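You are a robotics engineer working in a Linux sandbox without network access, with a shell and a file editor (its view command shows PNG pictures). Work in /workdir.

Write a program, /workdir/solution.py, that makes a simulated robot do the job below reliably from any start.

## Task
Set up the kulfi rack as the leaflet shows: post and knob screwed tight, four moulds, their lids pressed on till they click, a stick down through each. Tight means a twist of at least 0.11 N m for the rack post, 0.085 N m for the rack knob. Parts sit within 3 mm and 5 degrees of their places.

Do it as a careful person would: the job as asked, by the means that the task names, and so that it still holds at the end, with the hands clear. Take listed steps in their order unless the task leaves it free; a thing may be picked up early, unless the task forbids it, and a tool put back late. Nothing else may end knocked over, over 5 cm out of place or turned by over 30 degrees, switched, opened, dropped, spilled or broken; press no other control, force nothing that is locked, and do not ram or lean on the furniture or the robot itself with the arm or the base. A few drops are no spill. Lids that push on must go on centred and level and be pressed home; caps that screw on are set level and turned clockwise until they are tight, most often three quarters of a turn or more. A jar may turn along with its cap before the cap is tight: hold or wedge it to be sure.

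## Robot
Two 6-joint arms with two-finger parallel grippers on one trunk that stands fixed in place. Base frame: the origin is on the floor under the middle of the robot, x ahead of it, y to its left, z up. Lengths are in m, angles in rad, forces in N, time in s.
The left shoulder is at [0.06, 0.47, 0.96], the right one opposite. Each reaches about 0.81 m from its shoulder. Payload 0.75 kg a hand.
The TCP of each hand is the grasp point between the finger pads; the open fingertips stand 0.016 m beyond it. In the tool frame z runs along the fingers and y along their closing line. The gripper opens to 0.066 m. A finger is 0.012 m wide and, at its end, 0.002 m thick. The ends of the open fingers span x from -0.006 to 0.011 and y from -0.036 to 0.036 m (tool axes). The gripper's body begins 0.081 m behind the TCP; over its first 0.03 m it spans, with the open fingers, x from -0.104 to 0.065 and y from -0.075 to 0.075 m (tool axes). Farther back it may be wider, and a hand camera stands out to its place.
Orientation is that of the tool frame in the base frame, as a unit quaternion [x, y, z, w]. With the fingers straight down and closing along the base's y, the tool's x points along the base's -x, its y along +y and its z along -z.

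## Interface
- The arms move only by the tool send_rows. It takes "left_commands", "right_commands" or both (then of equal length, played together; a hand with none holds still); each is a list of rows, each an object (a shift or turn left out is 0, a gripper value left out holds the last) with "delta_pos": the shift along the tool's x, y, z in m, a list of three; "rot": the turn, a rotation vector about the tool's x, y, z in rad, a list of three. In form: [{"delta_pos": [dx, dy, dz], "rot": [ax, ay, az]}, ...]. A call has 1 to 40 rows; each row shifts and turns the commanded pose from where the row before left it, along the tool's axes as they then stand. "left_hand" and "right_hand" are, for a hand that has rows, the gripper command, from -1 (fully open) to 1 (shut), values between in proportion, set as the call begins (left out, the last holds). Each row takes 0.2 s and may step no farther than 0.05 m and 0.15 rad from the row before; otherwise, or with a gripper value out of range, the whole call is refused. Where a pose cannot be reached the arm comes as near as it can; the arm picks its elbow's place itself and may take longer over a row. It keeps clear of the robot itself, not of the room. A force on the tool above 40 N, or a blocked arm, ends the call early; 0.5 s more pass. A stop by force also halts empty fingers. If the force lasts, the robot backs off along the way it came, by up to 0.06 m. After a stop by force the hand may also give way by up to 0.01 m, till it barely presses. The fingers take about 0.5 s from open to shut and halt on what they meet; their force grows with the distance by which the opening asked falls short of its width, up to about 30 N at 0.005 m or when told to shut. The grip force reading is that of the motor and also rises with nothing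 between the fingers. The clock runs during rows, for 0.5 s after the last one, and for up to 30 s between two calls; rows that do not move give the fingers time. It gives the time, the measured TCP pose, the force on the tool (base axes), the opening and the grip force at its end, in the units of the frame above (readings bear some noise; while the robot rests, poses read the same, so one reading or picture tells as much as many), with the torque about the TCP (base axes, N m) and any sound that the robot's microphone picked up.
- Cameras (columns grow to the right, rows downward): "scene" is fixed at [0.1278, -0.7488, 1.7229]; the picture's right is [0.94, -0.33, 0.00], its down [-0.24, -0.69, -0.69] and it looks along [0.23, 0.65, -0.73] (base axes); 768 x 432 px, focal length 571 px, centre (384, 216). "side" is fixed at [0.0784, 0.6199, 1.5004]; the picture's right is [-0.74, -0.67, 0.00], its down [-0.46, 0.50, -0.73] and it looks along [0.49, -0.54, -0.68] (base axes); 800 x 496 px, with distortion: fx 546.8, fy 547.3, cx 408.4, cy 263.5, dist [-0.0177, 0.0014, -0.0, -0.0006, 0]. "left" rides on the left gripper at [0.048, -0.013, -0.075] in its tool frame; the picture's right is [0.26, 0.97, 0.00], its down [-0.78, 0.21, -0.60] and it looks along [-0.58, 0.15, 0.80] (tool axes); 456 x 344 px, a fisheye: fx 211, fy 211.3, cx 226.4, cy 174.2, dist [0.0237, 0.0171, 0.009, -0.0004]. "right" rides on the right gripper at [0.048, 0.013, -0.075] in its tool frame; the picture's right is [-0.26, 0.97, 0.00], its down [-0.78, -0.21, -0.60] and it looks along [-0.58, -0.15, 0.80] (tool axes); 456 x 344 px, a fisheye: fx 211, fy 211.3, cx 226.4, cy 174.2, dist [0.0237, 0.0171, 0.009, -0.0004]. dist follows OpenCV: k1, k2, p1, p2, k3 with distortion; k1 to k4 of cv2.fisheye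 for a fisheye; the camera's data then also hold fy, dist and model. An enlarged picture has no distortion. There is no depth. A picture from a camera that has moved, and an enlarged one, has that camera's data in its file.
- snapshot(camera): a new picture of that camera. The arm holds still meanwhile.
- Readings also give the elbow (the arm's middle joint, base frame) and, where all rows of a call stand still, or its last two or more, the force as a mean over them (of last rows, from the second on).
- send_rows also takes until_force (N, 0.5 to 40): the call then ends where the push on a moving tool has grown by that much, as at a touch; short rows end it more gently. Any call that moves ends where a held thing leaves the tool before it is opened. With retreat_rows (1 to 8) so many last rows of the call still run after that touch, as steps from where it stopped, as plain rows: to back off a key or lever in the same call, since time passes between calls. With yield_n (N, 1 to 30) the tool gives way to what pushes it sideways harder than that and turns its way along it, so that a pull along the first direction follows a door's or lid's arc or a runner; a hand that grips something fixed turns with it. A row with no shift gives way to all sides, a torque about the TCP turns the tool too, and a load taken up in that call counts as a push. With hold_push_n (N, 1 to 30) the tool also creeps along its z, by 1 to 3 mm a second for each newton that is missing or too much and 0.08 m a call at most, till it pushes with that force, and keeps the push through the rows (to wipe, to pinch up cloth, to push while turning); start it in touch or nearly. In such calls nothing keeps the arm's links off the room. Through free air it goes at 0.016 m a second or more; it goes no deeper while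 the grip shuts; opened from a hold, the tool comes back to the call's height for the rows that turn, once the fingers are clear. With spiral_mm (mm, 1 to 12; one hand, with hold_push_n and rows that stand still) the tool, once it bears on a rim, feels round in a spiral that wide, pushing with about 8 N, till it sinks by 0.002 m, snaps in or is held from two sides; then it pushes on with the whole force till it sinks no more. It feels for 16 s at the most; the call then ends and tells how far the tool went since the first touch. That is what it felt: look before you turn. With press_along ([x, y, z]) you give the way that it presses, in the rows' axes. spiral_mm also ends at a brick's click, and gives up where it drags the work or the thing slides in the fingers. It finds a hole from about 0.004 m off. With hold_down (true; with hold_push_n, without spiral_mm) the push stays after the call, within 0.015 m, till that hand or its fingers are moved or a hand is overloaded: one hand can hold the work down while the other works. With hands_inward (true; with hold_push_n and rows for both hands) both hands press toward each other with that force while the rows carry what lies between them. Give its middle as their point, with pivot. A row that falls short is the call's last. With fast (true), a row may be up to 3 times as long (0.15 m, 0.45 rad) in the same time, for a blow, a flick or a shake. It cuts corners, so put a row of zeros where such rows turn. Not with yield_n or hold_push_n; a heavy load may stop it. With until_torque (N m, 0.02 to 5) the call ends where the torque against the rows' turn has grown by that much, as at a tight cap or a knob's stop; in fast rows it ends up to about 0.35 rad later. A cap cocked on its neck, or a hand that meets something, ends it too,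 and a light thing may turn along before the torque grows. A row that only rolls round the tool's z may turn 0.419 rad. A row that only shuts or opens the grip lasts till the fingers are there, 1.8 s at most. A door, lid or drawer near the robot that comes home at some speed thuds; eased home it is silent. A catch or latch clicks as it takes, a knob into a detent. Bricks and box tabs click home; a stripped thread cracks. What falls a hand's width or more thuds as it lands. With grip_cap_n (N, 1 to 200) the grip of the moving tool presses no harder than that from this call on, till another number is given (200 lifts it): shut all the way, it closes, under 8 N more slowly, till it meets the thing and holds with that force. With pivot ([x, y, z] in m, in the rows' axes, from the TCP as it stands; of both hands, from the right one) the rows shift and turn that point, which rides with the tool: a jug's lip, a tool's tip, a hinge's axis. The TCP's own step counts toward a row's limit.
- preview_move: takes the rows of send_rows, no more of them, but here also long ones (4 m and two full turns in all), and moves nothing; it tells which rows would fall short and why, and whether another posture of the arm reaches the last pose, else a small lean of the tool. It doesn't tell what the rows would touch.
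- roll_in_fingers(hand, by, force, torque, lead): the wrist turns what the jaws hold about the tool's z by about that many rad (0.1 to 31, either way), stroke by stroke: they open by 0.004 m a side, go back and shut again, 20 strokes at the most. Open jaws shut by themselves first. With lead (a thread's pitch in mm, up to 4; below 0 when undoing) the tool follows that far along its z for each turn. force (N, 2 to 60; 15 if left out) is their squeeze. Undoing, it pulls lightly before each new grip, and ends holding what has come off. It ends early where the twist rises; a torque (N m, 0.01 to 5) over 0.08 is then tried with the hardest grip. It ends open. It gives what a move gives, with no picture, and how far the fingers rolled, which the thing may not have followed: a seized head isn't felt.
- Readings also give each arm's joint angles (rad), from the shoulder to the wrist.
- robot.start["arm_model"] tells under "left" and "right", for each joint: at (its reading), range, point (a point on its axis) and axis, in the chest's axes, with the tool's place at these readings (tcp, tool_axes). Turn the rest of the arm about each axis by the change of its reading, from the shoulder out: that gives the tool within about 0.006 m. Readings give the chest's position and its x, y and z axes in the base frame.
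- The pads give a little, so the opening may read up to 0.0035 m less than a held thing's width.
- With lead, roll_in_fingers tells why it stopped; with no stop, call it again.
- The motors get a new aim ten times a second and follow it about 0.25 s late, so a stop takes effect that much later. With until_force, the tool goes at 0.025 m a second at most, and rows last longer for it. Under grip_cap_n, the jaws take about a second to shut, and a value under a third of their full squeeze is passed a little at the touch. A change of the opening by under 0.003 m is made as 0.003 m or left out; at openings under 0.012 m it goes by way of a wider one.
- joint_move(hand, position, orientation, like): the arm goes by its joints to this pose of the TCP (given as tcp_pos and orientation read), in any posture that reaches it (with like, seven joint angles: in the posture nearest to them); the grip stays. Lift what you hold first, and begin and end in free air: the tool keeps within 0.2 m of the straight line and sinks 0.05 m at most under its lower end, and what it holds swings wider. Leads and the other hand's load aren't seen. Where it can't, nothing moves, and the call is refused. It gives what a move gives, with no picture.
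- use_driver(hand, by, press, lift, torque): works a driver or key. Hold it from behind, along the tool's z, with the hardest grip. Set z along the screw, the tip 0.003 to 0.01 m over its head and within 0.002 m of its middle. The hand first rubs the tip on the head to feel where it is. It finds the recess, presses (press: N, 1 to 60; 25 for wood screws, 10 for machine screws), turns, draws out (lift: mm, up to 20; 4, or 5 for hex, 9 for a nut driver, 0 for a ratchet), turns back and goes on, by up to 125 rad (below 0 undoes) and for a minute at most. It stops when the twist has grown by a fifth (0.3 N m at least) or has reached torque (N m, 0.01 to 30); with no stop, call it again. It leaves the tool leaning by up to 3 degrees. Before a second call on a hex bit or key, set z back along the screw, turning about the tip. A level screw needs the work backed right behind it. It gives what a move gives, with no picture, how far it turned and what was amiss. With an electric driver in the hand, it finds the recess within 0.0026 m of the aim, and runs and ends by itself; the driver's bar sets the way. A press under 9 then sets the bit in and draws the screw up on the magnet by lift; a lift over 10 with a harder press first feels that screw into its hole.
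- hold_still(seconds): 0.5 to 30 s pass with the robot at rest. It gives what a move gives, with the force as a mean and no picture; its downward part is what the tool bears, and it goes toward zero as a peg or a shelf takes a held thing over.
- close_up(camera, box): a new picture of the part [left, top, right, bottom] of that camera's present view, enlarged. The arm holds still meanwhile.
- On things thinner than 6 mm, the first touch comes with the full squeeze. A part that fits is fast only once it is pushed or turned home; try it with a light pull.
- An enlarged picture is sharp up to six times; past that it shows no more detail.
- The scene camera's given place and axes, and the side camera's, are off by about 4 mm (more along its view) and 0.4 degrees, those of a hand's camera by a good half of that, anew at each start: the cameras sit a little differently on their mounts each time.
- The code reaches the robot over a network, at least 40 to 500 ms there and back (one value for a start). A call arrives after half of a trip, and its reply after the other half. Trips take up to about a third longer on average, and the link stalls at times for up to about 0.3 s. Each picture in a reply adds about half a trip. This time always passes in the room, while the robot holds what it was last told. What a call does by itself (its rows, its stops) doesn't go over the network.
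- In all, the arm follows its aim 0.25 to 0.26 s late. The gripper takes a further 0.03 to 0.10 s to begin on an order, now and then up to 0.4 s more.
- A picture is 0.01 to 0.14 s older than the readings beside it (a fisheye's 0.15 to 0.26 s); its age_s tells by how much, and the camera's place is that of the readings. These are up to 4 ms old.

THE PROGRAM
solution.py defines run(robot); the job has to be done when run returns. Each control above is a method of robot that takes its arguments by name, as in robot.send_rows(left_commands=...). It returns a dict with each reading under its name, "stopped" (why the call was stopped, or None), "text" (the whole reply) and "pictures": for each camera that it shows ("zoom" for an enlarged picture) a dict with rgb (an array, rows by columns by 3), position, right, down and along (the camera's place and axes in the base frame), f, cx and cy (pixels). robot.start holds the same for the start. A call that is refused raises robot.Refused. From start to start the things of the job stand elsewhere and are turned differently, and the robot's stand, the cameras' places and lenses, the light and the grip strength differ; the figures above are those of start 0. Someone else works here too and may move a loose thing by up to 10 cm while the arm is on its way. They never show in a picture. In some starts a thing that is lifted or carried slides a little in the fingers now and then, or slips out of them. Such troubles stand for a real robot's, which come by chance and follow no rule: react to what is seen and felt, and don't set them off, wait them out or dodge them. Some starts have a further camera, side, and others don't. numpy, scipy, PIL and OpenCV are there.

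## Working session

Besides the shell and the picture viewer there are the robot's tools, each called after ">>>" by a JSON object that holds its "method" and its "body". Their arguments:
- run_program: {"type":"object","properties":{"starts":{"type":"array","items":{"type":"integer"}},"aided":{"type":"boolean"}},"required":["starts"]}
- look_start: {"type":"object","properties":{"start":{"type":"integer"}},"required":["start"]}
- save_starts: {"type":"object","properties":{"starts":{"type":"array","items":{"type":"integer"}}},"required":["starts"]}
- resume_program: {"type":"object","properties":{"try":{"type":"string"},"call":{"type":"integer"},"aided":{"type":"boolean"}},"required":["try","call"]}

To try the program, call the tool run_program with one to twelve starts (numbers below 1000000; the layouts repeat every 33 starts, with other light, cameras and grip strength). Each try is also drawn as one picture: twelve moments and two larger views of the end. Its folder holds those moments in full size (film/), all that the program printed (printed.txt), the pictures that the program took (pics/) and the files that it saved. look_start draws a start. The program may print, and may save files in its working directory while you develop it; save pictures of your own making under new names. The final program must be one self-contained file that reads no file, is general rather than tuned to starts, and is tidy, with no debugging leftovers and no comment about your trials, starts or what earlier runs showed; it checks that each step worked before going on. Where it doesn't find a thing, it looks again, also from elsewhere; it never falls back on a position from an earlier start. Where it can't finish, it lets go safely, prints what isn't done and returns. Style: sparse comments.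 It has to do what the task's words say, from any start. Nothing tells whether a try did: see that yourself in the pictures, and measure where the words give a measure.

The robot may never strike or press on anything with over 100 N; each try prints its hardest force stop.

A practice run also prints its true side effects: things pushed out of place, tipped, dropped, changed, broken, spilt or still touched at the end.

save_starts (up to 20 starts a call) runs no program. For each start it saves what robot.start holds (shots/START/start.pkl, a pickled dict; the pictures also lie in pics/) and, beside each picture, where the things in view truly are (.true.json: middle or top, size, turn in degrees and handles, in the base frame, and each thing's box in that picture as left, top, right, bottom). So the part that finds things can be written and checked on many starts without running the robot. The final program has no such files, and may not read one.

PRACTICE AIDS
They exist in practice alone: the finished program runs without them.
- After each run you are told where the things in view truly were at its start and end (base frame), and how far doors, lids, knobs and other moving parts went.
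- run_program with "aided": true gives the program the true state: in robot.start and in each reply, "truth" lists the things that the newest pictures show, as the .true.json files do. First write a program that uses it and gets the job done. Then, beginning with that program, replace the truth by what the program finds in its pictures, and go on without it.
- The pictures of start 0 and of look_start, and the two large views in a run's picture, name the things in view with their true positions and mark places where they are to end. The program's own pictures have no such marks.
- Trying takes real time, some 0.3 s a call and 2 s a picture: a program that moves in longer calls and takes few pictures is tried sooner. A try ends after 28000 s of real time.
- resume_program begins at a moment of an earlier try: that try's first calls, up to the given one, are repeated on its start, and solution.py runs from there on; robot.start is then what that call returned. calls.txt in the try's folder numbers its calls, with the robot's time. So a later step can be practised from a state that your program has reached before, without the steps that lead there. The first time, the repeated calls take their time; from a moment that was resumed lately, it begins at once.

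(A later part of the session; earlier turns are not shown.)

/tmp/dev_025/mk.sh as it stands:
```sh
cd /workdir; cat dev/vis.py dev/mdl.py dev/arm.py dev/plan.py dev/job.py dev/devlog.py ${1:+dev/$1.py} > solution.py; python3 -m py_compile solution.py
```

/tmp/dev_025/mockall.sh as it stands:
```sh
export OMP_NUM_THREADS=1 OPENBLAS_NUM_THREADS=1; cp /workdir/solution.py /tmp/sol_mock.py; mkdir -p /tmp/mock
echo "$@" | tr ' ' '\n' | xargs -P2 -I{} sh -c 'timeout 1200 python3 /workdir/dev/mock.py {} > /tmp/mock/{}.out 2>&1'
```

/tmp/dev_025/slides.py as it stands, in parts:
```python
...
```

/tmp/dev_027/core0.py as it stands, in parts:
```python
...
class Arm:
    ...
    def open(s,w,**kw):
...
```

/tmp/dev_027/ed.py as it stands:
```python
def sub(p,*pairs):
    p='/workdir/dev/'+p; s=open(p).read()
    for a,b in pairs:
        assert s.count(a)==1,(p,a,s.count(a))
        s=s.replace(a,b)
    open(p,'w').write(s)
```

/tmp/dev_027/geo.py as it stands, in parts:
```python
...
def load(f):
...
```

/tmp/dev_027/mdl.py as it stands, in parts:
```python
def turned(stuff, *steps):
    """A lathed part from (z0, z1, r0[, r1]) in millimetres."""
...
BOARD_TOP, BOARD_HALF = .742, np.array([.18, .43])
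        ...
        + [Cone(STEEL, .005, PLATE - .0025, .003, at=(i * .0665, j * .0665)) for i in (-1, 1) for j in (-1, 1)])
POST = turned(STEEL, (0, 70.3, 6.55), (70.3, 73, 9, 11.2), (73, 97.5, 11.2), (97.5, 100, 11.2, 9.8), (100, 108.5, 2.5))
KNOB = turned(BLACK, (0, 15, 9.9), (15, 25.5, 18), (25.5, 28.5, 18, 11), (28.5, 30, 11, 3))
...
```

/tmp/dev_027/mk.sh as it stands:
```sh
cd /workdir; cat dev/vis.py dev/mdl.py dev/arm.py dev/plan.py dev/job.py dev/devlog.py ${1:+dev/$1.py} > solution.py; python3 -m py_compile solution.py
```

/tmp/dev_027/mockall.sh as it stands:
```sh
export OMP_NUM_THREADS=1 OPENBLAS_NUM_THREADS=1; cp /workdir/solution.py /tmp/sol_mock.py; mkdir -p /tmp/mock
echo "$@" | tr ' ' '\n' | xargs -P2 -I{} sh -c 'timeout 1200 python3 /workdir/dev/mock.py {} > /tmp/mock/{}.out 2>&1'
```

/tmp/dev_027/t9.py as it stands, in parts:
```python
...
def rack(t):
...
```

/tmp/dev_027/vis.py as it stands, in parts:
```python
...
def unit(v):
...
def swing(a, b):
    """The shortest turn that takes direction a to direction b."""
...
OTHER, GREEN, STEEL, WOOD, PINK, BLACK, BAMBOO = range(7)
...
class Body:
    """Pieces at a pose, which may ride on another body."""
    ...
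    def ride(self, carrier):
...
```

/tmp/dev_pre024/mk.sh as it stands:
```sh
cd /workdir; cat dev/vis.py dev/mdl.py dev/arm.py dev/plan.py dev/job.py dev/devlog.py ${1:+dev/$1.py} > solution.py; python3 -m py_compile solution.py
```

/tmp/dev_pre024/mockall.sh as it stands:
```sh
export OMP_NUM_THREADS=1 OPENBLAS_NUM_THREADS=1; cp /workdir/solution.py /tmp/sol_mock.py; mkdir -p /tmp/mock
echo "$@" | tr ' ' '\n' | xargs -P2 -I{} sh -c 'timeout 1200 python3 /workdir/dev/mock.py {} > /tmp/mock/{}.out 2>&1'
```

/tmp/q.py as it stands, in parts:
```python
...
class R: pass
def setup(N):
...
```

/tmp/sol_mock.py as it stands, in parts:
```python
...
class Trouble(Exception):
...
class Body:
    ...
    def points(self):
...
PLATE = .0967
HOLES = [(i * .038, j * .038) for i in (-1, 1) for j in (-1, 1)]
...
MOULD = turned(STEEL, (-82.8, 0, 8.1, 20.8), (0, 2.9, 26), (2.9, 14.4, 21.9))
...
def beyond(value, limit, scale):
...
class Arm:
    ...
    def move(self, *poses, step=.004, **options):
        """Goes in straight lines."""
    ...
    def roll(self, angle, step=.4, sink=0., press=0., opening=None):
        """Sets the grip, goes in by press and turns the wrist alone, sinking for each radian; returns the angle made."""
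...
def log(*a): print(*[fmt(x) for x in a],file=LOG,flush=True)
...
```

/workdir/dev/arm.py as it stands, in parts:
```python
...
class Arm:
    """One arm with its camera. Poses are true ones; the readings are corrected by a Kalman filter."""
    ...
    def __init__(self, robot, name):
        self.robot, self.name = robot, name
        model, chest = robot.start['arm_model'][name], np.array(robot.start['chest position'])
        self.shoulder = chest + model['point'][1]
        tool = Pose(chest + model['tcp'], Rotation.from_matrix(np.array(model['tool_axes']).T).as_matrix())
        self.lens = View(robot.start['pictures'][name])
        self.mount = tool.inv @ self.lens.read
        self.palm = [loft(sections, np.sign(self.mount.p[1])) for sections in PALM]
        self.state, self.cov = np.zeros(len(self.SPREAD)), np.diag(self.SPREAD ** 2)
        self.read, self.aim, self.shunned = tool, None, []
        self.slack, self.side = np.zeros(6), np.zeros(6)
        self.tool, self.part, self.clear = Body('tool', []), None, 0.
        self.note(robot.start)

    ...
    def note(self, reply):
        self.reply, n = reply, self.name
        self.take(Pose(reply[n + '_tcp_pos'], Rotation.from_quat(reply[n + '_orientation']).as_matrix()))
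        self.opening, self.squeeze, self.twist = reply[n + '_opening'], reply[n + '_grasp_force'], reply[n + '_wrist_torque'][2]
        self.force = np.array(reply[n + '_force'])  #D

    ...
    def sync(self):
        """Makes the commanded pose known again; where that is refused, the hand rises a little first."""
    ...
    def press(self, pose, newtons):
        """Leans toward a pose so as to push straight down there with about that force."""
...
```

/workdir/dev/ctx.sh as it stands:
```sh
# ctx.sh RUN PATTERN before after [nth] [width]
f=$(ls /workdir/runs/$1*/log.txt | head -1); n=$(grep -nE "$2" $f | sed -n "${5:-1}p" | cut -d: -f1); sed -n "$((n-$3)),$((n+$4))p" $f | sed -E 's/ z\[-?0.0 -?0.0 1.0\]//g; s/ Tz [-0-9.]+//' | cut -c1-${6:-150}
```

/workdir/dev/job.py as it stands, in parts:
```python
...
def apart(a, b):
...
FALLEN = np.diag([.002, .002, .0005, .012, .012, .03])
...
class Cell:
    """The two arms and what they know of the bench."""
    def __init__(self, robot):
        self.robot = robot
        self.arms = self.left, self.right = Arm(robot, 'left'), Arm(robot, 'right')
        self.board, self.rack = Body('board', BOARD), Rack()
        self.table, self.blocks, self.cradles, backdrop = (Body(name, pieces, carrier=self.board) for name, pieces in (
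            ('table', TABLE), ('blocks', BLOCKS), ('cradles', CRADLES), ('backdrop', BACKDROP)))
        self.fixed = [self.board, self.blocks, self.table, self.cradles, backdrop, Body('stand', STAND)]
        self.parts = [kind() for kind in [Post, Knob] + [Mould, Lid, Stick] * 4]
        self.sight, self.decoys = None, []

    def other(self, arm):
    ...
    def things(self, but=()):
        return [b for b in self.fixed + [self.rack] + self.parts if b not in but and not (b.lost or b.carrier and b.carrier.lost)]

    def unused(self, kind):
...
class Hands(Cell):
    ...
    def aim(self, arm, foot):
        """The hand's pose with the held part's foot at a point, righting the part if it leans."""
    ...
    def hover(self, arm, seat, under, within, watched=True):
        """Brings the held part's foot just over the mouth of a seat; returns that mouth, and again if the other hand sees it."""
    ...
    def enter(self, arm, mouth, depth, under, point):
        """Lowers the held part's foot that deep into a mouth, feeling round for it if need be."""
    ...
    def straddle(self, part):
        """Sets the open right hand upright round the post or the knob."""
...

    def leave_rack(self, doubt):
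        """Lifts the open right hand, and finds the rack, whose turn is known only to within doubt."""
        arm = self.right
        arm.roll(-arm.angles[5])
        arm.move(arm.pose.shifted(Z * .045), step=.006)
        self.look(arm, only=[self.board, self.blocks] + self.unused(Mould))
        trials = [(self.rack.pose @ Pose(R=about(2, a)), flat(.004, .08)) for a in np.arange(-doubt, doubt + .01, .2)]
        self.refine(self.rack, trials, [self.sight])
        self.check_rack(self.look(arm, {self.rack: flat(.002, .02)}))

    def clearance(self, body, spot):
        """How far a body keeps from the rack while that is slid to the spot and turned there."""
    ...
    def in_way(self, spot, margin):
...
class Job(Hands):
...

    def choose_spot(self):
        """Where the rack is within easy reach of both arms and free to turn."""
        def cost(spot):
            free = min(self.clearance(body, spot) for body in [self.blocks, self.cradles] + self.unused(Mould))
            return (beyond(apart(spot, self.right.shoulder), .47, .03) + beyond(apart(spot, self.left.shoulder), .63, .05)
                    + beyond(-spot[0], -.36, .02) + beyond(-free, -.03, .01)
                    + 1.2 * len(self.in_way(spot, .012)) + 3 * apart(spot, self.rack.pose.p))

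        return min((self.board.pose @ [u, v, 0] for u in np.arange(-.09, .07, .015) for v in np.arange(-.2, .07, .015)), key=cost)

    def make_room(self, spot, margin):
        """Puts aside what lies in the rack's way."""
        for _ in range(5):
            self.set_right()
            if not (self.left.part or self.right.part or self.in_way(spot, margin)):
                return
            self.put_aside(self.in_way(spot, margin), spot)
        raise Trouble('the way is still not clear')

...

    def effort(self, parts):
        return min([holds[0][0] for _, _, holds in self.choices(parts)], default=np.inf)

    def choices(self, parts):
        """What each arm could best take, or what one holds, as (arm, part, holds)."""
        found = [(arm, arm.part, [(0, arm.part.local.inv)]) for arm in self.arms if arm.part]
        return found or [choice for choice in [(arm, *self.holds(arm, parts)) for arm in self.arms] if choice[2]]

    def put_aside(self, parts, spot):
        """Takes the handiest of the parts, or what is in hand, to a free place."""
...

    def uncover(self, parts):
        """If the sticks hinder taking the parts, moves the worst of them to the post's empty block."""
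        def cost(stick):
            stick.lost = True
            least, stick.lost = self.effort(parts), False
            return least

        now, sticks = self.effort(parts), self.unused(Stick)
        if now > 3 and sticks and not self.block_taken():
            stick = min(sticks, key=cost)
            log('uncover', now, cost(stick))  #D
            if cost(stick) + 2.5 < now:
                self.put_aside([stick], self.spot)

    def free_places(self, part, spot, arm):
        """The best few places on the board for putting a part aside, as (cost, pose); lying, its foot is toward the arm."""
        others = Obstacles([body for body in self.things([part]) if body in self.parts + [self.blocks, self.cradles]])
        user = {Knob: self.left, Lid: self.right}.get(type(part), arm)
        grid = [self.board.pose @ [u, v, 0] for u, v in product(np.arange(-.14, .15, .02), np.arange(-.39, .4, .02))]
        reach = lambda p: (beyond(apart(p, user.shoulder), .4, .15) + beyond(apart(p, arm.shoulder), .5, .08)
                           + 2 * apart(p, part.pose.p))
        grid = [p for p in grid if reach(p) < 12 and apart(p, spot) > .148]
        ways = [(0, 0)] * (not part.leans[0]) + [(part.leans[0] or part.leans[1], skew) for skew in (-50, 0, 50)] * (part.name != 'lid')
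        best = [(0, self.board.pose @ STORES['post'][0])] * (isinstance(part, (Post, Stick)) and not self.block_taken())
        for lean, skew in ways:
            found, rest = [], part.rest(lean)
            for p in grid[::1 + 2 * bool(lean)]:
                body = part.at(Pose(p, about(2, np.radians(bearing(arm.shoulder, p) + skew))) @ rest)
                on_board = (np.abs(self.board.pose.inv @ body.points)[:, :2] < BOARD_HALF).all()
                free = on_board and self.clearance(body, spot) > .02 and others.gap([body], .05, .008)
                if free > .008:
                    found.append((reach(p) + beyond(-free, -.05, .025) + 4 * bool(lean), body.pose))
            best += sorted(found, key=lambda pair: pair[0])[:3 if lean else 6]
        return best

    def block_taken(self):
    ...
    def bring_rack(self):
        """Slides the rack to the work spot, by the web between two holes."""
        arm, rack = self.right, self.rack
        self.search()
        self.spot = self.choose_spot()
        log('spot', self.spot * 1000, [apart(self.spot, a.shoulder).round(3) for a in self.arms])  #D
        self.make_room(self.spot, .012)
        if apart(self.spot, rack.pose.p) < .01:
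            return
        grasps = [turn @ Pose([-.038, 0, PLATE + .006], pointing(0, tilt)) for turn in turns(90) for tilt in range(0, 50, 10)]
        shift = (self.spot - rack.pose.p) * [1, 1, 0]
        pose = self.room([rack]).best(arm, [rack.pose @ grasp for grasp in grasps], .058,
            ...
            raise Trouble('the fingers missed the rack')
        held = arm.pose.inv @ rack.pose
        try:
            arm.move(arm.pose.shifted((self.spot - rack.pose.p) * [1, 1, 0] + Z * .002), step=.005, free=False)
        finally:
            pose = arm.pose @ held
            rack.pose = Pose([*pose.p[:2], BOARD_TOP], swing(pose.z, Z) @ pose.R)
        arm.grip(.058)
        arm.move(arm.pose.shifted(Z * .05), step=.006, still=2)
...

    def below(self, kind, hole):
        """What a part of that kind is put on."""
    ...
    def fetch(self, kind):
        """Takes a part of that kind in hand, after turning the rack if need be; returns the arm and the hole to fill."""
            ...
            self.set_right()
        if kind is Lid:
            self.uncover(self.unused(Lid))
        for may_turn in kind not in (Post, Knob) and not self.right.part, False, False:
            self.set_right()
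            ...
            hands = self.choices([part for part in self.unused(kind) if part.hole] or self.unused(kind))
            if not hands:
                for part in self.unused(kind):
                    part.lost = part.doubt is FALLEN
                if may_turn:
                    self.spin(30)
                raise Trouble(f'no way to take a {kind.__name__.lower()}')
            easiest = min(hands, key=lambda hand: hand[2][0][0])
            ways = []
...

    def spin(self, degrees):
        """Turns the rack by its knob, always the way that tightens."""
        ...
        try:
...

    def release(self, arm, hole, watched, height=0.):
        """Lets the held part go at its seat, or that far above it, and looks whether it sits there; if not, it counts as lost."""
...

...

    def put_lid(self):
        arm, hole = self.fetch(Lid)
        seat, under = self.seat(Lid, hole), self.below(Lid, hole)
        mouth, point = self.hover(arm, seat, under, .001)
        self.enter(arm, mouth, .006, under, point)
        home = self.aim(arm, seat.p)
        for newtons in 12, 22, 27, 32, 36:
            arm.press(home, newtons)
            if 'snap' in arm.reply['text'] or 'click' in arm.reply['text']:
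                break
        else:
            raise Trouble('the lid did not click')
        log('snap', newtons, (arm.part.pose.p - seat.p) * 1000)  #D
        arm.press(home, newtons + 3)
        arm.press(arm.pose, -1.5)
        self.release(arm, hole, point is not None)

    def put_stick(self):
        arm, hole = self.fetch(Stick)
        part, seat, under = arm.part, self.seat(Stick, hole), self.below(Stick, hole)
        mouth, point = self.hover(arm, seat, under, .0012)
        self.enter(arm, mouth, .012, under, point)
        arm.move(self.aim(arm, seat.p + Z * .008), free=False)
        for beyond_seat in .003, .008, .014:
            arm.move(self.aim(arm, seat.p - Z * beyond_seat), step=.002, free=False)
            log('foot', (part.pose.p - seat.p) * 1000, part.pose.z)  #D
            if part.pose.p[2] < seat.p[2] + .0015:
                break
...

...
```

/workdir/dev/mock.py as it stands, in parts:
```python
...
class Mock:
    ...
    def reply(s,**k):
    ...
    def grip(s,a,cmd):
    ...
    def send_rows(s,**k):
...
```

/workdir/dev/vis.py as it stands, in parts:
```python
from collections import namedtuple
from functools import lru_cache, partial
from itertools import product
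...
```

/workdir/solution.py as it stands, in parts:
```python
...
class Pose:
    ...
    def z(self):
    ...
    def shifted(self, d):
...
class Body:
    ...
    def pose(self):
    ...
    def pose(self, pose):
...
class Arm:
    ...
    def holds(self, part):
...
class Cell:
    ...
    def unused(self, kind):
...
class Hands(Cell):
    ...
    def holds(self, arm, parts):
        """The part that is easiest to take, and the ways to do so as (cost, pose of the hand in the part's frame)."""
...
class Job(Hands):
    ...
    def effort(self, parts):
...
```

```bash
cd /workdir; sed -n 152,155p solution.py; grep -E 'GRASP mould|\(mould' /tmp/mock/9/log.txt | sed -E 's/.*\(mould <(\[[^]]*\]).*/\1/' | awk 'NR%7==1' | head; cat > /tmp/q2.py <<'EOF'
exec(open('/tmp/q.py').read().split("if __name__")[0])
J=setup(9); ms=J.unused(Mould)
def show(tag,m):
    for arm in J.arms:
        part,h=J.holds(arm,[m])
        print(tag,arm.name,[(round(float(c),1),(m.pose@g).z.round(2).tolist(),(m.pose@g).R[:,0].round(1).tolist()) for c,g in h[:2]],len(h))
for k in (0,1):
  m=ms[k]
  for o in ms: o.lost = o is not m
  J.rack.lost=True; show(f'm{k} alone',m)
  J.rack.lost=False; J.rack.pose=Pose([.4336,-.148,.742]); show(f'm{k} rack',m)
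  J.rack.lost=True
  for o in ms: o.lost=False
  show(f'm{k} all',m)
  for d in ((.003,0),(0,-.003),(0,.003),(-.003,0)):
    for o in ms: o.lost = o is not m
    J.rack.lost=False
    b=J.board.pose; J.board.pose=b.shifted([*d,0]); p=m.pose; m.pose=p.shifted([*d,0]); print(d,J.effort([m])); m.pose=p; J.board.pose=b
EOF
python3 /tmp/q2.py
```

```text
    def hit(self, eye, d):
        rate = d @ self.planes[:, :3].T + 1e-12
        t = -(self.planes[:, :3] @ eye + self.planes[:, 3]) / rate
        t0, t1 = np.where(rate < 0, t, 0).max(1), np.where(rate > 0, t, np.inf).min(1)
[574.5 202.3 776.3]
[450.7 -94.1 905.5]
[454.4 -81.5 955.6]
[575.5 51.8 775.6]
[450.0 -96.6 874.2]
m0 alone left [] 0
m0 alone right [(2.9, [0.34, 0.66, -0.66], [-0.9, 0.2, -0.2]), (3.0, [0.42, 0.45, -0.78], [-0.9, 0.2, -0.4])] 4
m0 rack left [] 0
m0 rack right [(4.7, [0.34, 0.47, -0.81], [-0.9, 0.2, -0.3]), (6.0, [0.26, 0.48, -0.84], [-1.0, 0.1, -0.2])] 3
m0 all left [] 0
m0 all right [(2.9, [0.34, 0.66, -0.66], [-0.9, 0.2, -0.2]), (3.0, [0.42, 0.45, -0.78], [-0.9, 0.2, -0.4])] 4
(0.003, 0) 4.541041889625121
(0, -0.003) 4.514860784501539
(0, 0.003) 5.023612272967944
(-0.003, 0) 5.2454316932158465
m1 alone left [(3.2, [0.42, -0.23, -0.88], [-0.9, -0.1, -0.4]), (4.3, [0.26, -0.48, -0.84], [-1.0, -0.1, -0.2])] 4
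m1 alone right [] 0
m1 rack left [(3.2, [0.42, -0.23, -0.88], [-0.9, -0.1, -0.4]), (4.3, [0.26, -0.48, -0.84], [-1.0, -0.1, -0.2])] 4
m1 rack right [] 0
m1 all left [] 0
m1 all right [] 0
(0.003, 0) 3.455146755362652
(0, -0.003) 3.4099122302341307
(0, 0.003) 3.0024544239750144
(-0.003, 0) 2.9664053992893495<string>:154: RuntimeWarning: divide by zero encountered in divide
```

```bash
cd /workdir; sed -i 's/rate = d @ self.planes\[:, :3\].T + 1e-12/rate = d @ self.planes[:, :3].T + 1e-14/' dev/vis.py; sh dev/mk.sh; ls -d runs/*start42 runs/*start9 2>/dev/null; grep -E '^(spot|plan Mould|TROUBLE)' runs/025_start42/log.txt | cut -c1-100 | head -20; cat > /tmp/q2.py <<'EOF'
exec(open('/tmp/q.py').read().split("if __name__")[0])
J=setup(9); ms=J.unused(Mould); m=ms[0]
for o in ms: o.lost = o is not m
J.rack.lost=False
post,knob=J.parts[:2]
for p in post,knob: p.lost=False; p.ride(J.rack); p.local=Pose(Z*p.level)
ex=[Body('m',MOULD,Pose([*h,PLATE]),J.rack) for h in HOLES]
J.rack.pose=Pose([.569,-.17,.742])
def base(spot):
    free = min(J.clearance(body, spot) for body in [J.blocks, J.cradles] + ms)
    return (beyond(apart(spot, J.right.shoulder), .47, .03) + beyond(apart(spot, J.left.shoulder), .63, .05)+ beyond(-spot[0], -.36, .02) + beyond(-free, -.03, .01)+ 3 * apart(spot, J.rack.pose.p))
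t=time.time()
for v in np.arange(-.08,.07,.03):
    row=[]
    for u in np.arange(-.15,-.04,.03):
        J.rack.pose=Pose([.569,-.17,.742]); s=J.board.pose@[u,v,0]; b=base(s)
        J.rack.pose=Pose(s); a=J.effort([m]); J.fixed+=ex; c=J.effort([m]); J.fixed=J.fixed[:-4]
        row.append(f'({s[0]:.3f},{s[1]:.3f}) b{b:.1f} {a:.1f} {c:.1f}')
    print(' | '.join(row))
print(time.time()-t)
EOF
python3 /tmp/q2.py
```

```text
runs/021_start42
runs/023_start42
runs/025_start42
spot [434.5 -146.6 742] (0.722 0.495)
TROUBLE a lid has moved
spot [434.5 -146.6 742] (0.722 0.495)
TROUBLE a lid has moved
spot [434.5 -146.6 742] (0.722 0.495)
TROUBLE the lid has left the fingers
spot [434.5 -146.6 742] (0.722 0.495)
TROUBLE the knob has left the fingers
plan Mould left 1.63 ((3.9 l))
TROUBLE the mould has left the fingers
plan Mould left 6.29 ()
plan Mould left 6.29 ((10.4 l) (13.8 l))
TROUBLE the fingers missed the mould
plan Mould left 8.4 ()
plan Mould right 5.77 ((11.9 l) (13.2 l) (8.5 r))
TROUBLE the mould has left the fingers
plan Mould left 1.64 ((3.8 l))
TROUBLE the mould has left the fingers
plan Mould left 1.64 ((4.5 l))
plan Mould left 3.85 ()
(0.369,-0.250) b10.1 3.1 3.1 | (0.399,-0.250) b11.5 3.2 3.2 | (0.429,-0.250) b13.3 3.0 3.0 | (0.459,-0.250) b15.3 3.0 3.0
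(0.369,-0.220) b7.0 8.5 8.5 | (0.399,-0.220) b8.2 inf inf | (0.429,-0.220) b9.7 inf inf | (0.459,-0.220) b11.5 7.8 7.8
(0.369,-0.190) b4.5 3.2 3.2 | (0.399,-0.190) b5.5 6.8 6.8 | (0.429,-0.190) b6.8 inf inf | (0.459,-0.190) b8.7 inf inf
(0.369,-0.160) b2.7 2.9 2.9 | (0.399,-0.160) b3.4 2.9 2.9 | (0.429,-0.160) b4.6 6.6 6.6 | (0.459,-0.160) b7.1 inf inf
(0.369,-0.130) b1.4 2.9 2.9 | (0.399,-0.130) b2.3 2.9 2.9 | (0.429,-0.130) b5.9 inf inf | (0.459,-0.130) b14.2 inf inf
(0.369,-0.100) b3.7 2.9 2.9 | (0.399,-0.100) b6.8 2.9 2.9 | (0.429,-0.100) b19.9 inf inf | (0.459,-0.100) b38.1 inf inf
5.873456239700317
```

```bash
cd /workdir; for f in $(grep -lE 'left the fingers|slipped|lost the' runs/0{21,22,23,27}_*/log.txt); do echo $f; grep -B4 -E 'TROUBLE.*(left the fingers|slipped|lost the)' $f | grep -E '^ \.|TROUBLE' | sed -E 's/ Tz [-0-9.]+//; s/lag \[[^]]*\] F \[[^]]*\]//' | cut -c1-200; done
```

```text
runs/027_start1018/log.txt
 . 476 l send 3 [435 277 782.3]  op 60.1 0
 . 478 l send 4 open 0.000 [435.8 276.8 782]  op 41 33
 . 481 l send 11 [435.1 277.1 838.7]  op 0 22 stopped in row 10 (left hand): the held thing left the tool; the commanded pose is now the measured one
TROUBLE the mould has left the fingers
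```

```bash
cd /workdir; grep -H 'held thing left' runs/0{20,21,22,23,27}_*/log.txt | sed -E 's/ Tz [-0-9.]+//; s/lag \[[^]]*\] F \[[^]]*\]//; s/; the commanded.*//' | cut -c1-200; sed -n '/held thing left/,+40p' runs/027_start1018/log.txt | grep -vE '^ \.' | cut -c1-150 | head -24; python3 dev/slides.py 027 2>/dev/null | tail -14 | cut -c1-200
```

```text
runs/023_start144/log.txt: . 337 l send 11 [496.5 260.9 820.6]  op 0 25 stopped in row 8 (left hand): the held thing left the tool
runs/023_start144/log.txt:TROUBLE the left arm stopped: stopped in row 8 (left hand): the held thing left the tool
runs/027_start1018/log.txt: . 481 l send 11 [435.1 277.1 838.7]  op 0 22 stopped in row 10 (left hand): the held thing left the tool
TROUBLE the mould has left the fingers
watch left 3.33 True
pic 83 l  [0.3 -0.1 0] [0 0 0] 345 0.75
  refine 1 mould <[415.1 200.3 774.9] z[1.0 0.003 0.0]> (0.68)
watch left 2.67 False
  go miss [-2 -2 1 0 0 -1] q [-0.68 0.57 1.5 0 1.07 -1.05]
pic 84 l  [1.2 0.8 0.5] [-0.1 0 0] 234 0.78
  refine 2 mould <[415.3 200.6 774.8] z[1.0 0.002 0.0]> (0.66)
  refine 1 mould <[418.4 275.7 774.7] z[1.0 0.002 0.001]> (0.58)
watch left 1.56 True
pic 85 l  [-0.1 -0.3 0] [0 0 0] 373 0.72
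  refine 2 mould <[418.4 276.0 774.6] z[1.0 0.001 0.0]> (0.55)
  refine 1 mould <[412.2 347.4 775.0] z[1.0 0.002 -0.0]> (0.14)
plan Mould left 0.987 ((2.7 l) (1.7 l))
  go miss [2 1 1 -6 -3 1] q [-0.29 0.78 1.38 -0.35 1.28 -0.09]
pic 86 l  [0.1 0.4 0.1] [-0.2 0 0] 524 0.69 (mould <[418.9 275.9 774.2] z[1.0 0.002 0.001]> 171 0.52)
pic 87 l  [0.1 0.2 -0.4] [-0.1 0 0] 499 0.67 (mould <[418.9 276.2 774.1] z[1.0 0.002 0.001]> 178 0.52)
at grasp [0.12 -0.11 0.15 -1.72 -0.27 1.71]
pic 88 l  [0.3 -0.1 0.1] [-0.1 0.1 -0.1] 525 0.69 (mould <[417.4 276.2 831.9] z[1.0 -0.007 -0.003]> 171 0.58)
  go miss [2 -2 2 -5 -1 -2] q [-1.49 0.98 0.89 1.32 1.14 -1.75]
pic 89 l  [0.1 -0.5 -0.6] [0.1 -0.5 -0.1] 472 0.67 (mould <[287.2 -122.3 952.2] z[0.018 -0.005 1.0]> 141 0.65)
pic 90 l  [-0.1 -0.1 -0.1] [0 0 0] 195 0.7 (mould <[302.6 -116.5 939.0] z[0.025 0.004 1.0]> 161 0.66)
over [-1.5 -0.5 18.2] [0.025 0.004 1]
pic 91 l  [0.2 -0.2 0.3] [0 0 0] 207 0.7 (mould <[302.7 -115.3 931.8] z[0.024 0.005 1.0]> 165 0.66)
start1001 | 151:lid 1mm 6deg | 161:stick 4mm 0deg
start1008 | 47:knob 4mm 0deg | 235:stick 5mm 0deg | 237:stick 4mm 0deg | 249:stick 3mm 0deg | 267:stick 5mm 0deg | 285:stick 3mm 2deg | 289:stick 4mm 1deg
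start1009 | 65:mould 4mm 3deg
start1011 | 50:knob 4mm 1deg | 144:lid 1mm 6deg
start1012 | 197:stick 3mm 0deg | 213:stick 4mm 0deg
start1014
start1015 | 205:stick 3mm 1deg | 233:stick 3mm 3deg | 269:stick 6mm 1deg
start1016 | 183:stick 5mm 1deg
start1018 | 204:stick 4mm 1deg | 220:stick 4mm 0deg
start1020 | 45:knob 4mm 1deg
_start995 | 220:stick 3mm 0deg | 222:stick 4mm 0deg
_start996 | 190:stick 4mm 0deg
```

```bash
cd /workdir; cat > /tmp/e.py <<'EOF'
exec(open('/workdir/dev/ed.py').read())
sub('vis.py',("from functools import","from contextlib import contextmanager\nfrom functools import"))
sub('mdl.py',("POST = turned(","# the room that the rack takes up with post, knob and moulds, however it is turned\nTOWER = turned(STEEL, (0, 112, 85), (112, 227, 18))\nPOST = turned("))
s=open('/workdir/dev/job.py').read()
def swap(start,end,new):
    global s
    a=s.index(start); b=s.index(end,a); s=s[:a]+new+s[b:]
swap('    def choose_spot','    def make_room','''    def choose_spot(self, wanted):
        """Where the rack is within easy reach of both arms, free to turn, and no hindrance to taking a wanted part."""
        def cost(u, v):
            spot = self.board.pose @ [u, v, 0]
            free = min(self.clearance(body, spot) for body in [self.blocks, self.cradles] + self.unused((Mould, Stick)))
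            return (beyond(apart(spot, self.right.shoulder), .47, .03) + beyond(apart(spot, self.left.shoulder), .63, .05)
                    + beyond(-spot[0], -.36, .02) + beyond(-u, .09, .015) + beyond(-free, -.03, .01)
                    + 1.2 * len(self.in_way(spot, .012)) + 3 * apart(spot, self.rack.pose.p))

        places = sorted((cost(u, v), u, v) for u in np.arange(-.105, .07, .015) for v in np.arange(-.2, .07, .015))
        places = [(price, self.board.pose @ [u, v, 0]) for price, u, v in places if price < places[0][0] + 15]
        spot, limit, least = places[0][1], np.inf, self.effort(wanted, self.rack)
        for price, place in places:
            if price + least < limit - .3:
                total = price + self.effort(wanted, self.rack, Body('tower', TOWER, Pose(place)))
                if total < limit:
                    spot, limit = place, total
        log('spot', spot * 1000, [apart(spot, a.shoulder).round(3) for a in self.arms], places[0][0], least, limit)  #D
        return spot

''')
swap('    def effort','    def choices','''    def effort(self, parts, without=None, *instead):
        """The least cost of taking one of the parts, if need be with a thing gone and others there."""
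        fixed, self.fixed, self.gone = self.fixed, self.fixed + list(instead), without
        try:
            return min([holds[0][0] for _, _, holds in self.choices(parts)], default=np.inf)
        finally:
            self.fixed, self.gone = fixed, None

''')
swap('    def uncover','    def free_places','''    def uncover(self, parts, bearable=3):
        """If other parts hinder taking these, puts the worst of them aside; a stick goes in the post's empty block."""
        now = self.effort(parts)
        others = [other for other in self.unused((Lid, Knob) if self.block_taken() else (Lid, Knob, Stick))
                  if other not in parts and min(apart(other.pose.p, part.pose.p) for part in parts) < .25]
        if now > bearable and others:
            cost, i = min((self.effort(parts, other), i) for i, other in enumerate(others))
            log('uncover', now, cost, others[i].name)  #D
            if cost + 2.5 < now:
                self.put_aside([others[i]], self.spot)

''')
swap('    def spin(','    def release','''    def spin(self, degrees, slide=.005):
        """Turns the rack by its knob, always the way that tightens, and slides it up to so far toward the work spot."""
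        angle, knob, hand = np.radians(degrees), self.parts[1], self.right
        back = lambda: unit((self.spot - self.rack.pose.p) * [1, 1, 0]) * min(apart(self.spot, self.rack.pose.p), slide)
        log('## spin', degrees, back() * 1000)  #D
        if not self.left.part:
            self.make_room(self.rack.pose.p + back(), .006)
        self.straddle(knob)
        hand.roll(-angle / 2 - hand.angles[5])
        hand.grip(0)
        raised, way = hand.pose.shifted(Z * .007), back()
        with self.dragging(hand):
            hand.move(raised, raised.shifted(way), free=False)
            hand.roll(angle, .15)
        hand.grip(knob.opening)
        self.leave_rack(.2)

''')
open('/workdir/dev/job.py','w').write(s)
sub('job.py',
("        self.sight, self.decoys = None, []\n","        self.sight, self.decoys, self.gone = None, [], None\n"),
("""        return [b for b in self.fixed + [self.rack] + self.parts if b not in but and not (b.lost or b.carrier and b.carrier.lost)]
""","""        absent = lambda body: body is not None and (body.lost or body is self.gone)
        return [b for b in self.fixed + [self.rack] + self.parts if not (b in but or absent(b) or absent(b.carrier))]
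"""),
("""        self.spot = self.choose_spot()
        log('spot', self.spot * 1000, [apart(self.spot, a.shoulder).round(3) for a in self.arms])  #D
""","""        if not (self.left.part or self.right.part):
            self.spot = self.choose_spot([min(self.unused(Mould), key=lambda mould: mould.pose.p[1])])
"""),
("""        held = arm.pose.inv @ rack.pose
        try:
            arm.move(arm.pose.shifted((self.spot - rack.pose.p) * [1, 1, 0] + Z * .002), step=.005, free=False)
        finally:
            pose = arm.pose @ held
            rack.pose = Pose([*pose.p[:2], BOARD_TOP], swing(pose.z, Z) @ pose.R)
""","""        with self.dragging(arm):
            arm.move(arm.pose.shifted((self.spot - rack.pose.p) * [1, 1, 0] + Z * .002), step=.005, free=False)
"""),
("""    def leave_rack(self, doubt):
""","""    @contextmanager
    def dragging(self, arm):
        \"\"\"Lets the rack's pose follow the hand that grips it.\"\"\"
        held = arm.pose.inv @ Pose([*self.rack.pose.p[:2], arm.pose.p[2]], self.rack.pose.R)
        try:
            yield
        finally:
            pose = arm.pose @ held
            self.rack.pose = Pose([*pose.p[:2], BOARD_TOP], swing(pose.z, Z) @ pose.R)

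    def leave_rack(self, doubt):
"""),
("""        if kind is Lid:
            self.uncover(self.unused(Lid))
""","""        self.uncover(self.unused(kind), 3 if kind is Lid else 10)
"""),
("""            if not hands:
                for part in self.unused(kind):
                    part.lost = part.doubt is FALLEN
                if may_turn:
                    self.spin(30)
""","""            if not hands:
                if may_turn:
                    self.spot = self.choose_spot(self.unused(kind))
                    self.spin(30, .15)
                for part in self.unused(kind):
                    part.lost = part.doubt is FALLEN
"""),
)
EOF
python3 /tmp/e.py; sh dev/mk.sh; sh dev/mockall.sh 9 1; tail -n 8 /tmp/mock/1.out /tmp/mock/9.out; grep -hE '^(##|TROUBLE|plan|spot|MOVED|   HIT|uncover)' /tmp/mock/9/log.txt | cut -c1-120 | head -40
```

```text
==> /tmp/mock/1.out <==
post: tight at 0.25 N m
knob: tight at 0.25 N m
stick 2: the stick did not go in
stick 4: the stick did not go down
stick 4: the stick did not go down
The kulfi rack is set up.
MOCK 1 placed 14 t 1266 cpu 71 pics 218 hits 0

==> /tmp/mock/9.out <==
lid 1: the lid did not click
lid 1: the lid did not click
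lid 1: the lid did not click
lid 1: the lid did not click
lid 1: the lid did not click
lid 1: the lid did not click
Not done: lid 1, lid 2, lid 3, lid 4, stick 1, stick 2, stick 3, stick 4
MOCK 9 placed 6 t 1035 cpu 63 pics 186 hits 1
## bringing the rack within reach t 15 cpu 7
spot [418.6 -148.1 742] (0.715 0.482) 6.82 2.9 12.6
## clear lid <[403.4 -232.5 742.0] z[0.0 -0.0 1.0]> right <[403.6 -303.1 742.0] z[0.0 0.0 1.0]> 0.141
## clear lid <[399.0 -42.6 742.0] z[0.0 0.0 1.0]> right <[463.7 -383.1 742.0] z[0.0 0.0 1.0]> 0.706
## post t 113 cpu 20
plan Post left 0.201 ((1.4 l) (0.2 r))
## knob t 237 cpu 30
plan Knob left 0.0228 ((2.8 l) (0.5 r))
## mould 1 t 385 cpu 40
plan Mould left 1.59 ((4.2 l) (3.5 l))
## mould 2 t 432 cpu 45
plan Mould left 2 ()
## spin 90 [0.021 0.602 0]
plan Mould left 2 ((5.4 l) (6.9 l) (7.5 r))
## mould 3 t 502 cpu 54
plan Mould left 3.93 ()
## spin 90 [0.12 1.31 0]
plan Mould left 3.93 ((9 l) (13.9 l))
## mould 4 t 571 cpu 63
plan Mould right 4.44 ()
## spin 265 [-0.032 0.14 0]
plan Mould right 7.07 ((9.6 r))
## lid 1 t 654 cpu 71
plan Lid right 6.66e-16 ((0.1 r) (0.1 r) (0.4 r) (0.2 r))
TROUBLE the lid did not click
plan Lid right 0 ((0.2 r) (0.2 r) (0.5 r) (0.2 r))
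TROUBLE the lid did not click
plan Lid right 0 ((0.5 r) (0.5 r) (0.9 r) (0.5 r))
TROUBLE the lid did not click
plan Lid right 0 ((0.4 r) (0.4 r) (0.8 r) (0.5 r))
TROUBLE the lid did not click
plan Lid right 0 ((0.3 r) (0.3 r) (0.6 r) (0.3 r))
TROUBLE the lid did not click
plan Lid right 0 ((0.4 r) (0.4 r) (0.7 r) (0.4 r))
TROUBLE the lid did not click
plan Lid right 0 ((0.4 r) (0.4 r) (0.7 r) (0.4 r))
TROUBLE the lid did not click
plan Lid right 0 ((0.3 r) (0.3 r) (0.6 r) (0.4 r))
TROUBLE the lid did not click
plan Lid right 0 ((0.4 r) (0.4 r) (0.7 r) (0.4 r))
```

```bash
cd /workdir; sed -n '/## lid 1/,$p' /tmp/mock/9/log.txt | grep -E 'heard|over|enter|TROUBLE|HIT' | head -12 | cut -c1-150; grep -ohE 'heard: [a-z ,]+' runs/02[3578]_*/log.txt | sort | uniq -c; grep -hB1 -A1 'heard: snap' runs/02[357]_*/log.txt | grep -A1 'heard: snap' | grep -vE 'heard|^--' | cut -c1-5 | sort | uniq -c;  grep -h 'heard: snap' runs/027_*/log.txt | sed -E 's/.*F \[([^]]*)\].*/\1/' | awk '{printf "%s ",$3}'
```

```text
over [0.6 -0.2 17.6] [-0.005 0.004 1]
over [-0.1 0 11] [-0.006 0.004 1]
over [-0.07 0.05 2.99] [-0.007 0.004 1]
 . 707 r send 12 [427.9 -92.6 874.7] lag [1 0 -8] F [0 0 0] Tz 0 op 13.4 30 heard: snap
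enter [0.5 0 -10.8] [0.009 0.026 1]
TROUBLE the lid did not click
over [0.8 -0.3 16.5] [-0.024 -0.025 0.999]
over [0 0 11] [-0.003 0.002 1]
over [-0.11 0.15 3.06] [-0.001 0.002 1]
enter [0 0.5 -7.9] [-0.001 -0.002 1]
TROUBLE the lid did not click
over [0.4 -0.1 17] [0 0 1]
    110 heard: snap
      1 heard: thud
      2 heard: thud, thud
      1 heard: thud, thud stopped in row 
    110 snap 
21 22 26 20 20 26 22 24 21 21 20 20 18 24 19 20 24 21 20 25 24 19 25 26 24 22 24 18 22 24 21 21 20 23 17 25 22 23 28 26 25 20 21 22 18 21 26 25 
```

```bash
cd /workdir; python3 -c "
import pickle; s=pickle.load(open('shots/3/start.pkl','rb')); print('text' in s, 'snap' in s.get('text',''))"; cat > /tmp/e.py <<'EOF'
exec(open('/workdir/dev/ed.py').read())
s=open('/workdir/dev/job.py').read()
def swap(start,end,new):
    global s
    a=s.index(start); b=s.index(end,a); s=s[:a]+new+s[b:]
swap('    def put_lid','    def put_stick','''    def put_lid(self):
        arm, hole = self.fetch(Lid)
        seat, under = self.seat(Lid, hole), self.below(Lid, hole)
        mouth, point = self.hover(arm, seat, under, .001)
        arm.clicked = False
        try:
            self.enter(arm, mouth, .006, under, point)
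            self.press_home(arm, self.aim(arm, seat.p))
        except Trouble:
            if not arm.clicked:
                raise
            arm.sync()
            arm.move(self.aim(arm, seat.p), free=False)
        self.release(arm, hole, point is not None)

    def press_home(self, arm, pose):
        """Presses harder and harder till there is a click, then a little more, and eases off."""
        for newtons in 12, 22, 27, 32, 36:
            arm.press(pose, newtons)
            if arm.clicked:
                log('snap', newtons, (arm.pose.p - pose.p) * 1000)  #D
                arm.press(pose, newtons + 3)
                arm.press(arm.pose, -1.5)
                return
        raise Trouble('the lid did not click')

''')
open('/workdir/dev/job.py','w').write(s)
sub('arm.py',
("self.tool, self.part, self.clear = Body('tool', []), None, 0.","self.tool, self.part, self.clear, self.clicked = Body('tool', []), None, 0., False"),
("        self.force = np.array","        self.clicked |= 'snap' in reply['text'] or 'click' in reply['text']\n        self.force = np.array"))
EOF
python3 /tmp/e.py; cat > dev/slips.py <<'EOF'
RNG=np.random.default_rng(); PLAN={}; COUNT={}
DROPS={('mould',int(n)) for n in RNG.choice([1,2,3,4,5],2,replace=False)}|{('lid',int(RNG.integers(1,9)))}
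def hook(J,arm):
    p=arm.part; n=COUNT[p.name]=COUNT.get(p.name,0)+1
    if (p.name,n) in DROPS: PLAN[arm.name]=(int(RNG.choice([0,0,0,0,1,2,3])) if p.name=='mould' else int(RNG.choice([0,0,1])),RNG.random())
_follow=Arm.follow
def follow(A,path,still=1,free=True,opening=None):
    if A.part and A.name in PLAN:
        k,u=PLAN.pop(A.name)
        if k: PLAN[A.name]=(k-1,u)
        else:
            _follow(A,path[:max(1,int(u*len(path)))],0,False); log('## HOOK drop',A.part.name,A.part.pose)
            A.note(A.robot.send_rows(**{A.name+'_commands':[{}]*2,A.name+'_hand':1-2*min(A.opening+.008,.066)/.066})); A.grip(0)
    _follow(A,path,still,free,opening)
Arm.follow=follow
_fill=Job.fill
def fill(J,kind,n):
    if (kind,n) in ((Mould,3),(Stick,2)) and not COUNT.get((kind,n)) and RNG.random()<.4:
        COUNT[kind,n]=1; keep=J.spot; J.spot=keep+[0,-.04,0]; log('## HOOK slide'); J.spin(30,.15); log('slid',(J.rack.pose.p-J.spot)*1000)
    _fill(J,kind,n)
Job.fill=fill
_locate=Cell.locate
def locate(s,body,sights,least=.4,arm=None):
    _locate(s,body,sights,least,arm)
    if arm:
        T=[(np.round(np.array(t['centre'])*1000).astype(int).tolist(),t.get('tilt')) for t in (REC[-1].get('truth') or []) if isinstance(t,dict) and t['name'].split()[-1]==body.name] if not body.lost else []
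        c=body.points.mean(0)*1000; T=sorted(T,key=lambda t:np.linalg.norm(t[0]-c))[:1]
        log('## LOC',body.name,'LOST' if body.lost else (c.round(),round(np.degrees(np.arccos(body.pose.z[2]))),'true',T))
Cell.locate=locate
EOF
sed -n 1,22p dev/gym.py | cut -c1-260
```

```text
True False
RNG=np.random.default_rng(); PLAN=[(Stick,3),(Lid,3),(Post,2),(Stick,2),(Lid,2)]
NAME=dict(post='rack post',knob='rack knob',mould='kulfi mould',lid='mould lid',stick='bamboo stick'); MID=dict(post=.054,knob=.015,mould=-.0342,lid=.011,stick=.0675)
class Gym(Job):
    target=None
    def open_holes(s,kind): return [(0,0)] if kind is Post else HOLES if kind is not Knob else []
    def seat(s,kind,hole): return Job.seat(s,kind,hole)
    def spin(s,d): pass
    def uncover(s,p): pass
    def choices(s,parts): return Job.choices(s,[s.target] if s.target in parts else parts)
    def locate(s,body,sights,least=.4,arm=None):
        n=len(REC); Job.locate(s,body,sights,least,arm)
        if arm and body is not s.rack:
            T={(tuple(t['centre']),t.get('tilt',0)) for r in REC[n-1:] for t in r['truth'] or [] if t['name']==NAME[body.name]}
            known=[q.pose@(Z*MID[q.name]) for q in s.parts if q.name==body.name and not q.lost and q is not body]
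            T=[t for t in T if all(np.linalg.norm(np.array(t[0])-k)>.012 for k in known)]
            c=body.pose@(Z*MID[body.name])
            log('## LOC',body.name,'pic',n-1,len(REC)-1,'true',T[:1],'LOST' if body.lost else f'err {((c-T[0][0])*1000).round() if T else c.round(3)} lean {np.degrees(np.arccos(body.pose.z[2])):.0f}')
    def take(s,kind):
        s.got=s.fetch(kind)
    def drop(s,arm,hole):
        p=arm.part; seat=s.seat(type(p),hole); at=s.berth(arm,p,p.local.inv,seat,s.below(type(p),hole))[0]; u=RNG.uniform(-.15,.8)
        if u>0 and at:
```

```bash
cd /workdir; python3 - <<'EOF'
s=open('dev/slips.py').read(); a=s.index('_locate=Cell.locate')
s=s[:a]+'''NAME=dict(post='rack post',knob='rack knob',mould='kulfi mould',lid='mould lid',stick='bamboo stick'); MID=dict(post=.054,knob=.015,mould=-.0342,lid=.011,stick=.0675)
_locate=Cell.locate
def locate(s,body,sights,least=.4,arm=None):
    n=len(REC); _locate(s,body,sights,least,arm)
    if arm and body is not s.rack:
        T={(tuple(t['centre']),t.get('tilt',0)) for r in REC[n-1:] for t in r['truth'] or [] if t['name']==NAME[body.name]}
        known=[q.pose@(Z*MID[q.name]) for q in s.parts if q.name==body.name and not q.lost and q is not body]
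        c=body.pose@(Z*MID[body.name])
        T=sorted([t for t in T if all(np.linalg.norm(np.array(t[0])-k)>.012 for k in known)],key=lambda t:np.linalg.norm(t[0]-c))
        log('## LOC',body.name,'pic',n-1,len(REC)-1,'true',T[:1],'LOST' if body.lost else f'err {((c-T[0][0])*1000).round() if T else c.round(3)} lean {np.degrees(np.arccos(body.pose.z[2])):.0f}')
Cell.locate=locate
'''
open('dev/slips.py','w').write(s)
EOF
sh dev/mk.sh; sh dev/mockall.sh 9 17; tail -n 8 /tmp/mock/17.out /tmp/mock/9.out; sh dev/mk.sh slips; sh dev/mockall.sh 4 5;  tail -n 5 /tmp/mock/4.out /tmp/mock/5.out; grep -hE 'HOOK|Traceback|slid|Error' /tmp/mock/[45]/log.txt | cut -c1-120
```

```text
==> /tmp/mock/17.out <==
stick 2: the stick did not go in
stick 2: the stick did not go in
stick 2: the stick did not go in
stick 2: the stick did not go in
stick 2: the stick did not go in
stick 2: the stick did not go down
The kulfi rack is set up.
MOCK 17 placed 13 t 1404 cpu 81 pics 294 hits 16

==> /tmp/mock/9.out <==
stick 1: the stick did not go in
stick 1: the stick did not go in
stick 1: the stick did not go in
stick 1: the stick did not go in
stick 1: the stick did not go in
stick 1: the stick did not go in
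Not done: stick 1, stick 2, stick 3, stick 4
MOCK 9 placed 10 t 1234 cpu 72 pics 259 hits 0
==> /tmp/mock/4.out <==
mould 2: a mould is not to be found
mould 2: a mould is not to be found
mould 2: a mould is not to be found
Not done: mould 2, mould 3, mould 4, lid 1, lid 2, lid 3, lid 4, stick 1, stick 2, stick 3, stick 4
MOCK 4 placed 3 t 1196 cpu 200 pics 205 hits 1

==> /tmp/mock/5.out <==
mould 3: a mould is not to be found
mould 3: a mould is not to be found
mould 3: a mould is not to be found
Not done: mould 3, mould 4, lid 1, lid 2, lid 3, lid 4, stick 1, stick 2, stick 3, stick 4
MOCK 5 placed 4 t 1495 cpu 292 pics 243 hits 0
## HOOK drop mould <[290.4 -24.5 1102.7] z[-0.023 0.218 0.976]>
TROUBLE 'rot' Traceback (most recent call last):
KeyError: 'rot'
## HOOK slide
## HOOK drop lid <[382.4 -266.2 770.3] z[0.0 0.0 1.0]>
TROUBLE 'rot' Traceback (most recent call last):
    COUNT[kind,n]=1; keep=J.spot; J.spot=keep+[0,-.04,0]; log('## HOOK slide'); J.spin(30,.15); log('slid',(J.rack.pose.
KeyError: 'rot'
## HOOK drop mould <[389.7 62.1 937.0] z[0.443 -0.486 0.753]>
TROUBLE 'rot' Traceback (most recent call last):
KeyError: 'rot'
## HOOK drop mould <[416.0 130.5 855.8] z[1.0 0.025 0.017]>
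TROUBLE 'rot' Traceback (most recent call last):
KeyError: 'rot'
```

```bash
cd /workdir; sed -n '/## stick 2/,/## stick 3/p' /tmp/mock/17/log.txt | grep -E 'enter|TROUBLE|foot|left at|RELEASE|HIT' | cut -c1-120 | head -40; sed -n '/## stick 1/,$p' /tmp/mock/9/log.txt | grep -vE '^ \.|go miss' | cut -c1-140 | sed -n 8,32p
```

```text
enter [1.9 -1.28 2.82] [-0.007 0.003 1]
enter [-2.12 -1.37 2.31] [0.01 0 1]
TROUBLE the stick did not go in
enter [1.78 -1.5 2.74] [-0.006 0.003 1]
enter [1.07 -2.99 2.18] [-0.006 0.008 1]
TROUBLE the stick did not go in
enter [1.63 -1.75 5.32] [-0.005 0.005 1]
enter [1.06 -2.99 4.96] [-0.006 0.008 1]
TROUBLE the stick did not go in
enter [-2.33 -0.37 6.11] [0.04 -0.013 0.999]
enter [0.72 -3.59 5.32] [-0.005 0.008 1]
TROUBLE the stick did not go in
enter [1.3 -2.4 8] [-0.005 0.007 1]
enter [0.7 -3.6 7.7] [-0.006 0.01 1]
TROUBLE the stick did not go in
enter [1.4 -2.1 8.7] [-0.001 0.004 1]
enter [0.8 -3.4 7.8] [-0.005 0.008 1]
TROUBLE the stick did not go in
enter [-0.38 -0.97 6.08] [0.006 0 1]
enter [0.95 -3.08 5.29] [-0.005 0.007 1]
TROUBLE the stick did not go in
enter [0.93 -1.4 6.6] [-0.01 0.008 1]
enter [1.4 0.8 7.1] [-0.014 -0.002 1]
TROUBLE the stick did not go in
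enter [-0.3 -1.4 9.2] [-0.001 0.003 1]
   HIT right stick lid -1.81
   HIT right stick mould -1.65
enter [1.3 -2.9 -16.7] [-0.006 0.008 1]
   HIT right stick mould -5.31
   HIT right stick lid -4.87
   HIT right stick mould -3.15
foot [3.4 -6.2 115.5] [-0.029 0.009 1]
   HIT right stick mould -4.41
   HIT right stick lid -2.26
foot [3.6 -6.4 115.6] [-0.03 0.009 1]
   HIT right stick mould -4.82
   HIT right stick lid -2.2
foot [3.9 -6.5 115.8] [-0.031 0.009 0.999]
TROUBLE the stick did not go down
   HIT right stick mould -5.35
pic 157 l  [0.4 -1 -0.4] [0 0 0.1] 270 0.76 (stick <[349.0 -138.8 899.0] z[0.013 -0.0 1.0]> 36 0.73)
watch right True True
pic 158 r  [-0.4 -0.9 0.8] [-0.2 -0.1 -0.1] 515 0.65
pic 159 l  [0 0 0] [0 0 0] 44 0.78 (stick <[367.7 -141.1 882.2] z[0.003 0.003 1.0]> 44 0.71)
pic 160 r zoom [-0.1 0.4 -0.1] [0 0 0] 116 0.73 (stick <[367.7 -141.1 882.2] z[0.003 0.003 1.0]> 4 0.09)
over [1.5 -0.6 18] [0.003 0.003 1]
pic 161 l  [0 0 0] [0 0 0] 45 0.81 (stick <[366.0 -140.2 875.2] z[0.004 -0.001 1.0]> 45 0.75)
pic 162 r zoom [0 0 0] [0 0 0] 116 0.75 (stick <[366.0 -140.2 875.2] z[0.004 -0.001 1.0]> 2 0)
over [-0.1 0.3 10.9] [0.004 -0.001 1]
over [-0.02 0.05 2.98] [0.004 -0.001 1]
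pic 163 l  [0 0 0] [0 0 0] 52 0.8 (stick <[365.7 -139.6 862.5] z[0.004 -0.004 1.0]> 52 0.74)
pic 164 r zoom [0 0 0] [0 0 0] 119 0.67 (stick <[365.0 -139.2 862.7] z[0.007 -0.006 1.0]> 8 0.12)
enter [-1.1 1.24 -1.54] [0.007 -0.006 1]
pic 165 l  [0 0 0] [0 0 0] 55 0.8 (stick <[367.5 -141.1 862.5] z[-0.0 0.008 1.0]> 55 0.75)
pic 166 r zoom [0 0 0] [0 0 0] 117 0.67 (stick <[367.5 -141.0 862.6] z[0.0 0.008 1.0]> 6 0.07)
enter [1.35 -0.59 -1.66] [0 0.008 1]
TROUBLE the stick did not go in
plan Stick left 0 ((0 l) (0.1 l))
pic 167 l  [-0.1 -0.1 -0.2] [0 0 0] 275 0.75 (stick <[349.9 -137.5 898.6] z[0.001 -0.006 1.0]> 36 0.76)
watch right True True
pic 168 r  [-0.1 -0.5 0.1] [0 0 -0.1] 520 0.64
pic 169 l  [0 0 0] [0 0 0] 42 0.8 (stick <[365.6 -140.2 882.5] z[0.003 -0.007 1.0]> 42 0.73)
pic 170 r zoom [-0.1 0.4 0] [0 0 0] 119 0.73 (stick <[366.3 -140.6 882.4] z[-0.003 -0.003 1.0]> 4 0.09)
over [0.2 -0.2 18.2] [-0.003 -0.003 1]
pic 171 l  [0 0 0] [0 0 0] 46 0.82 (stick <[366.3 -140.4 875.4] z[-0.005 -0.003 1.0]> 46 0.75)
```

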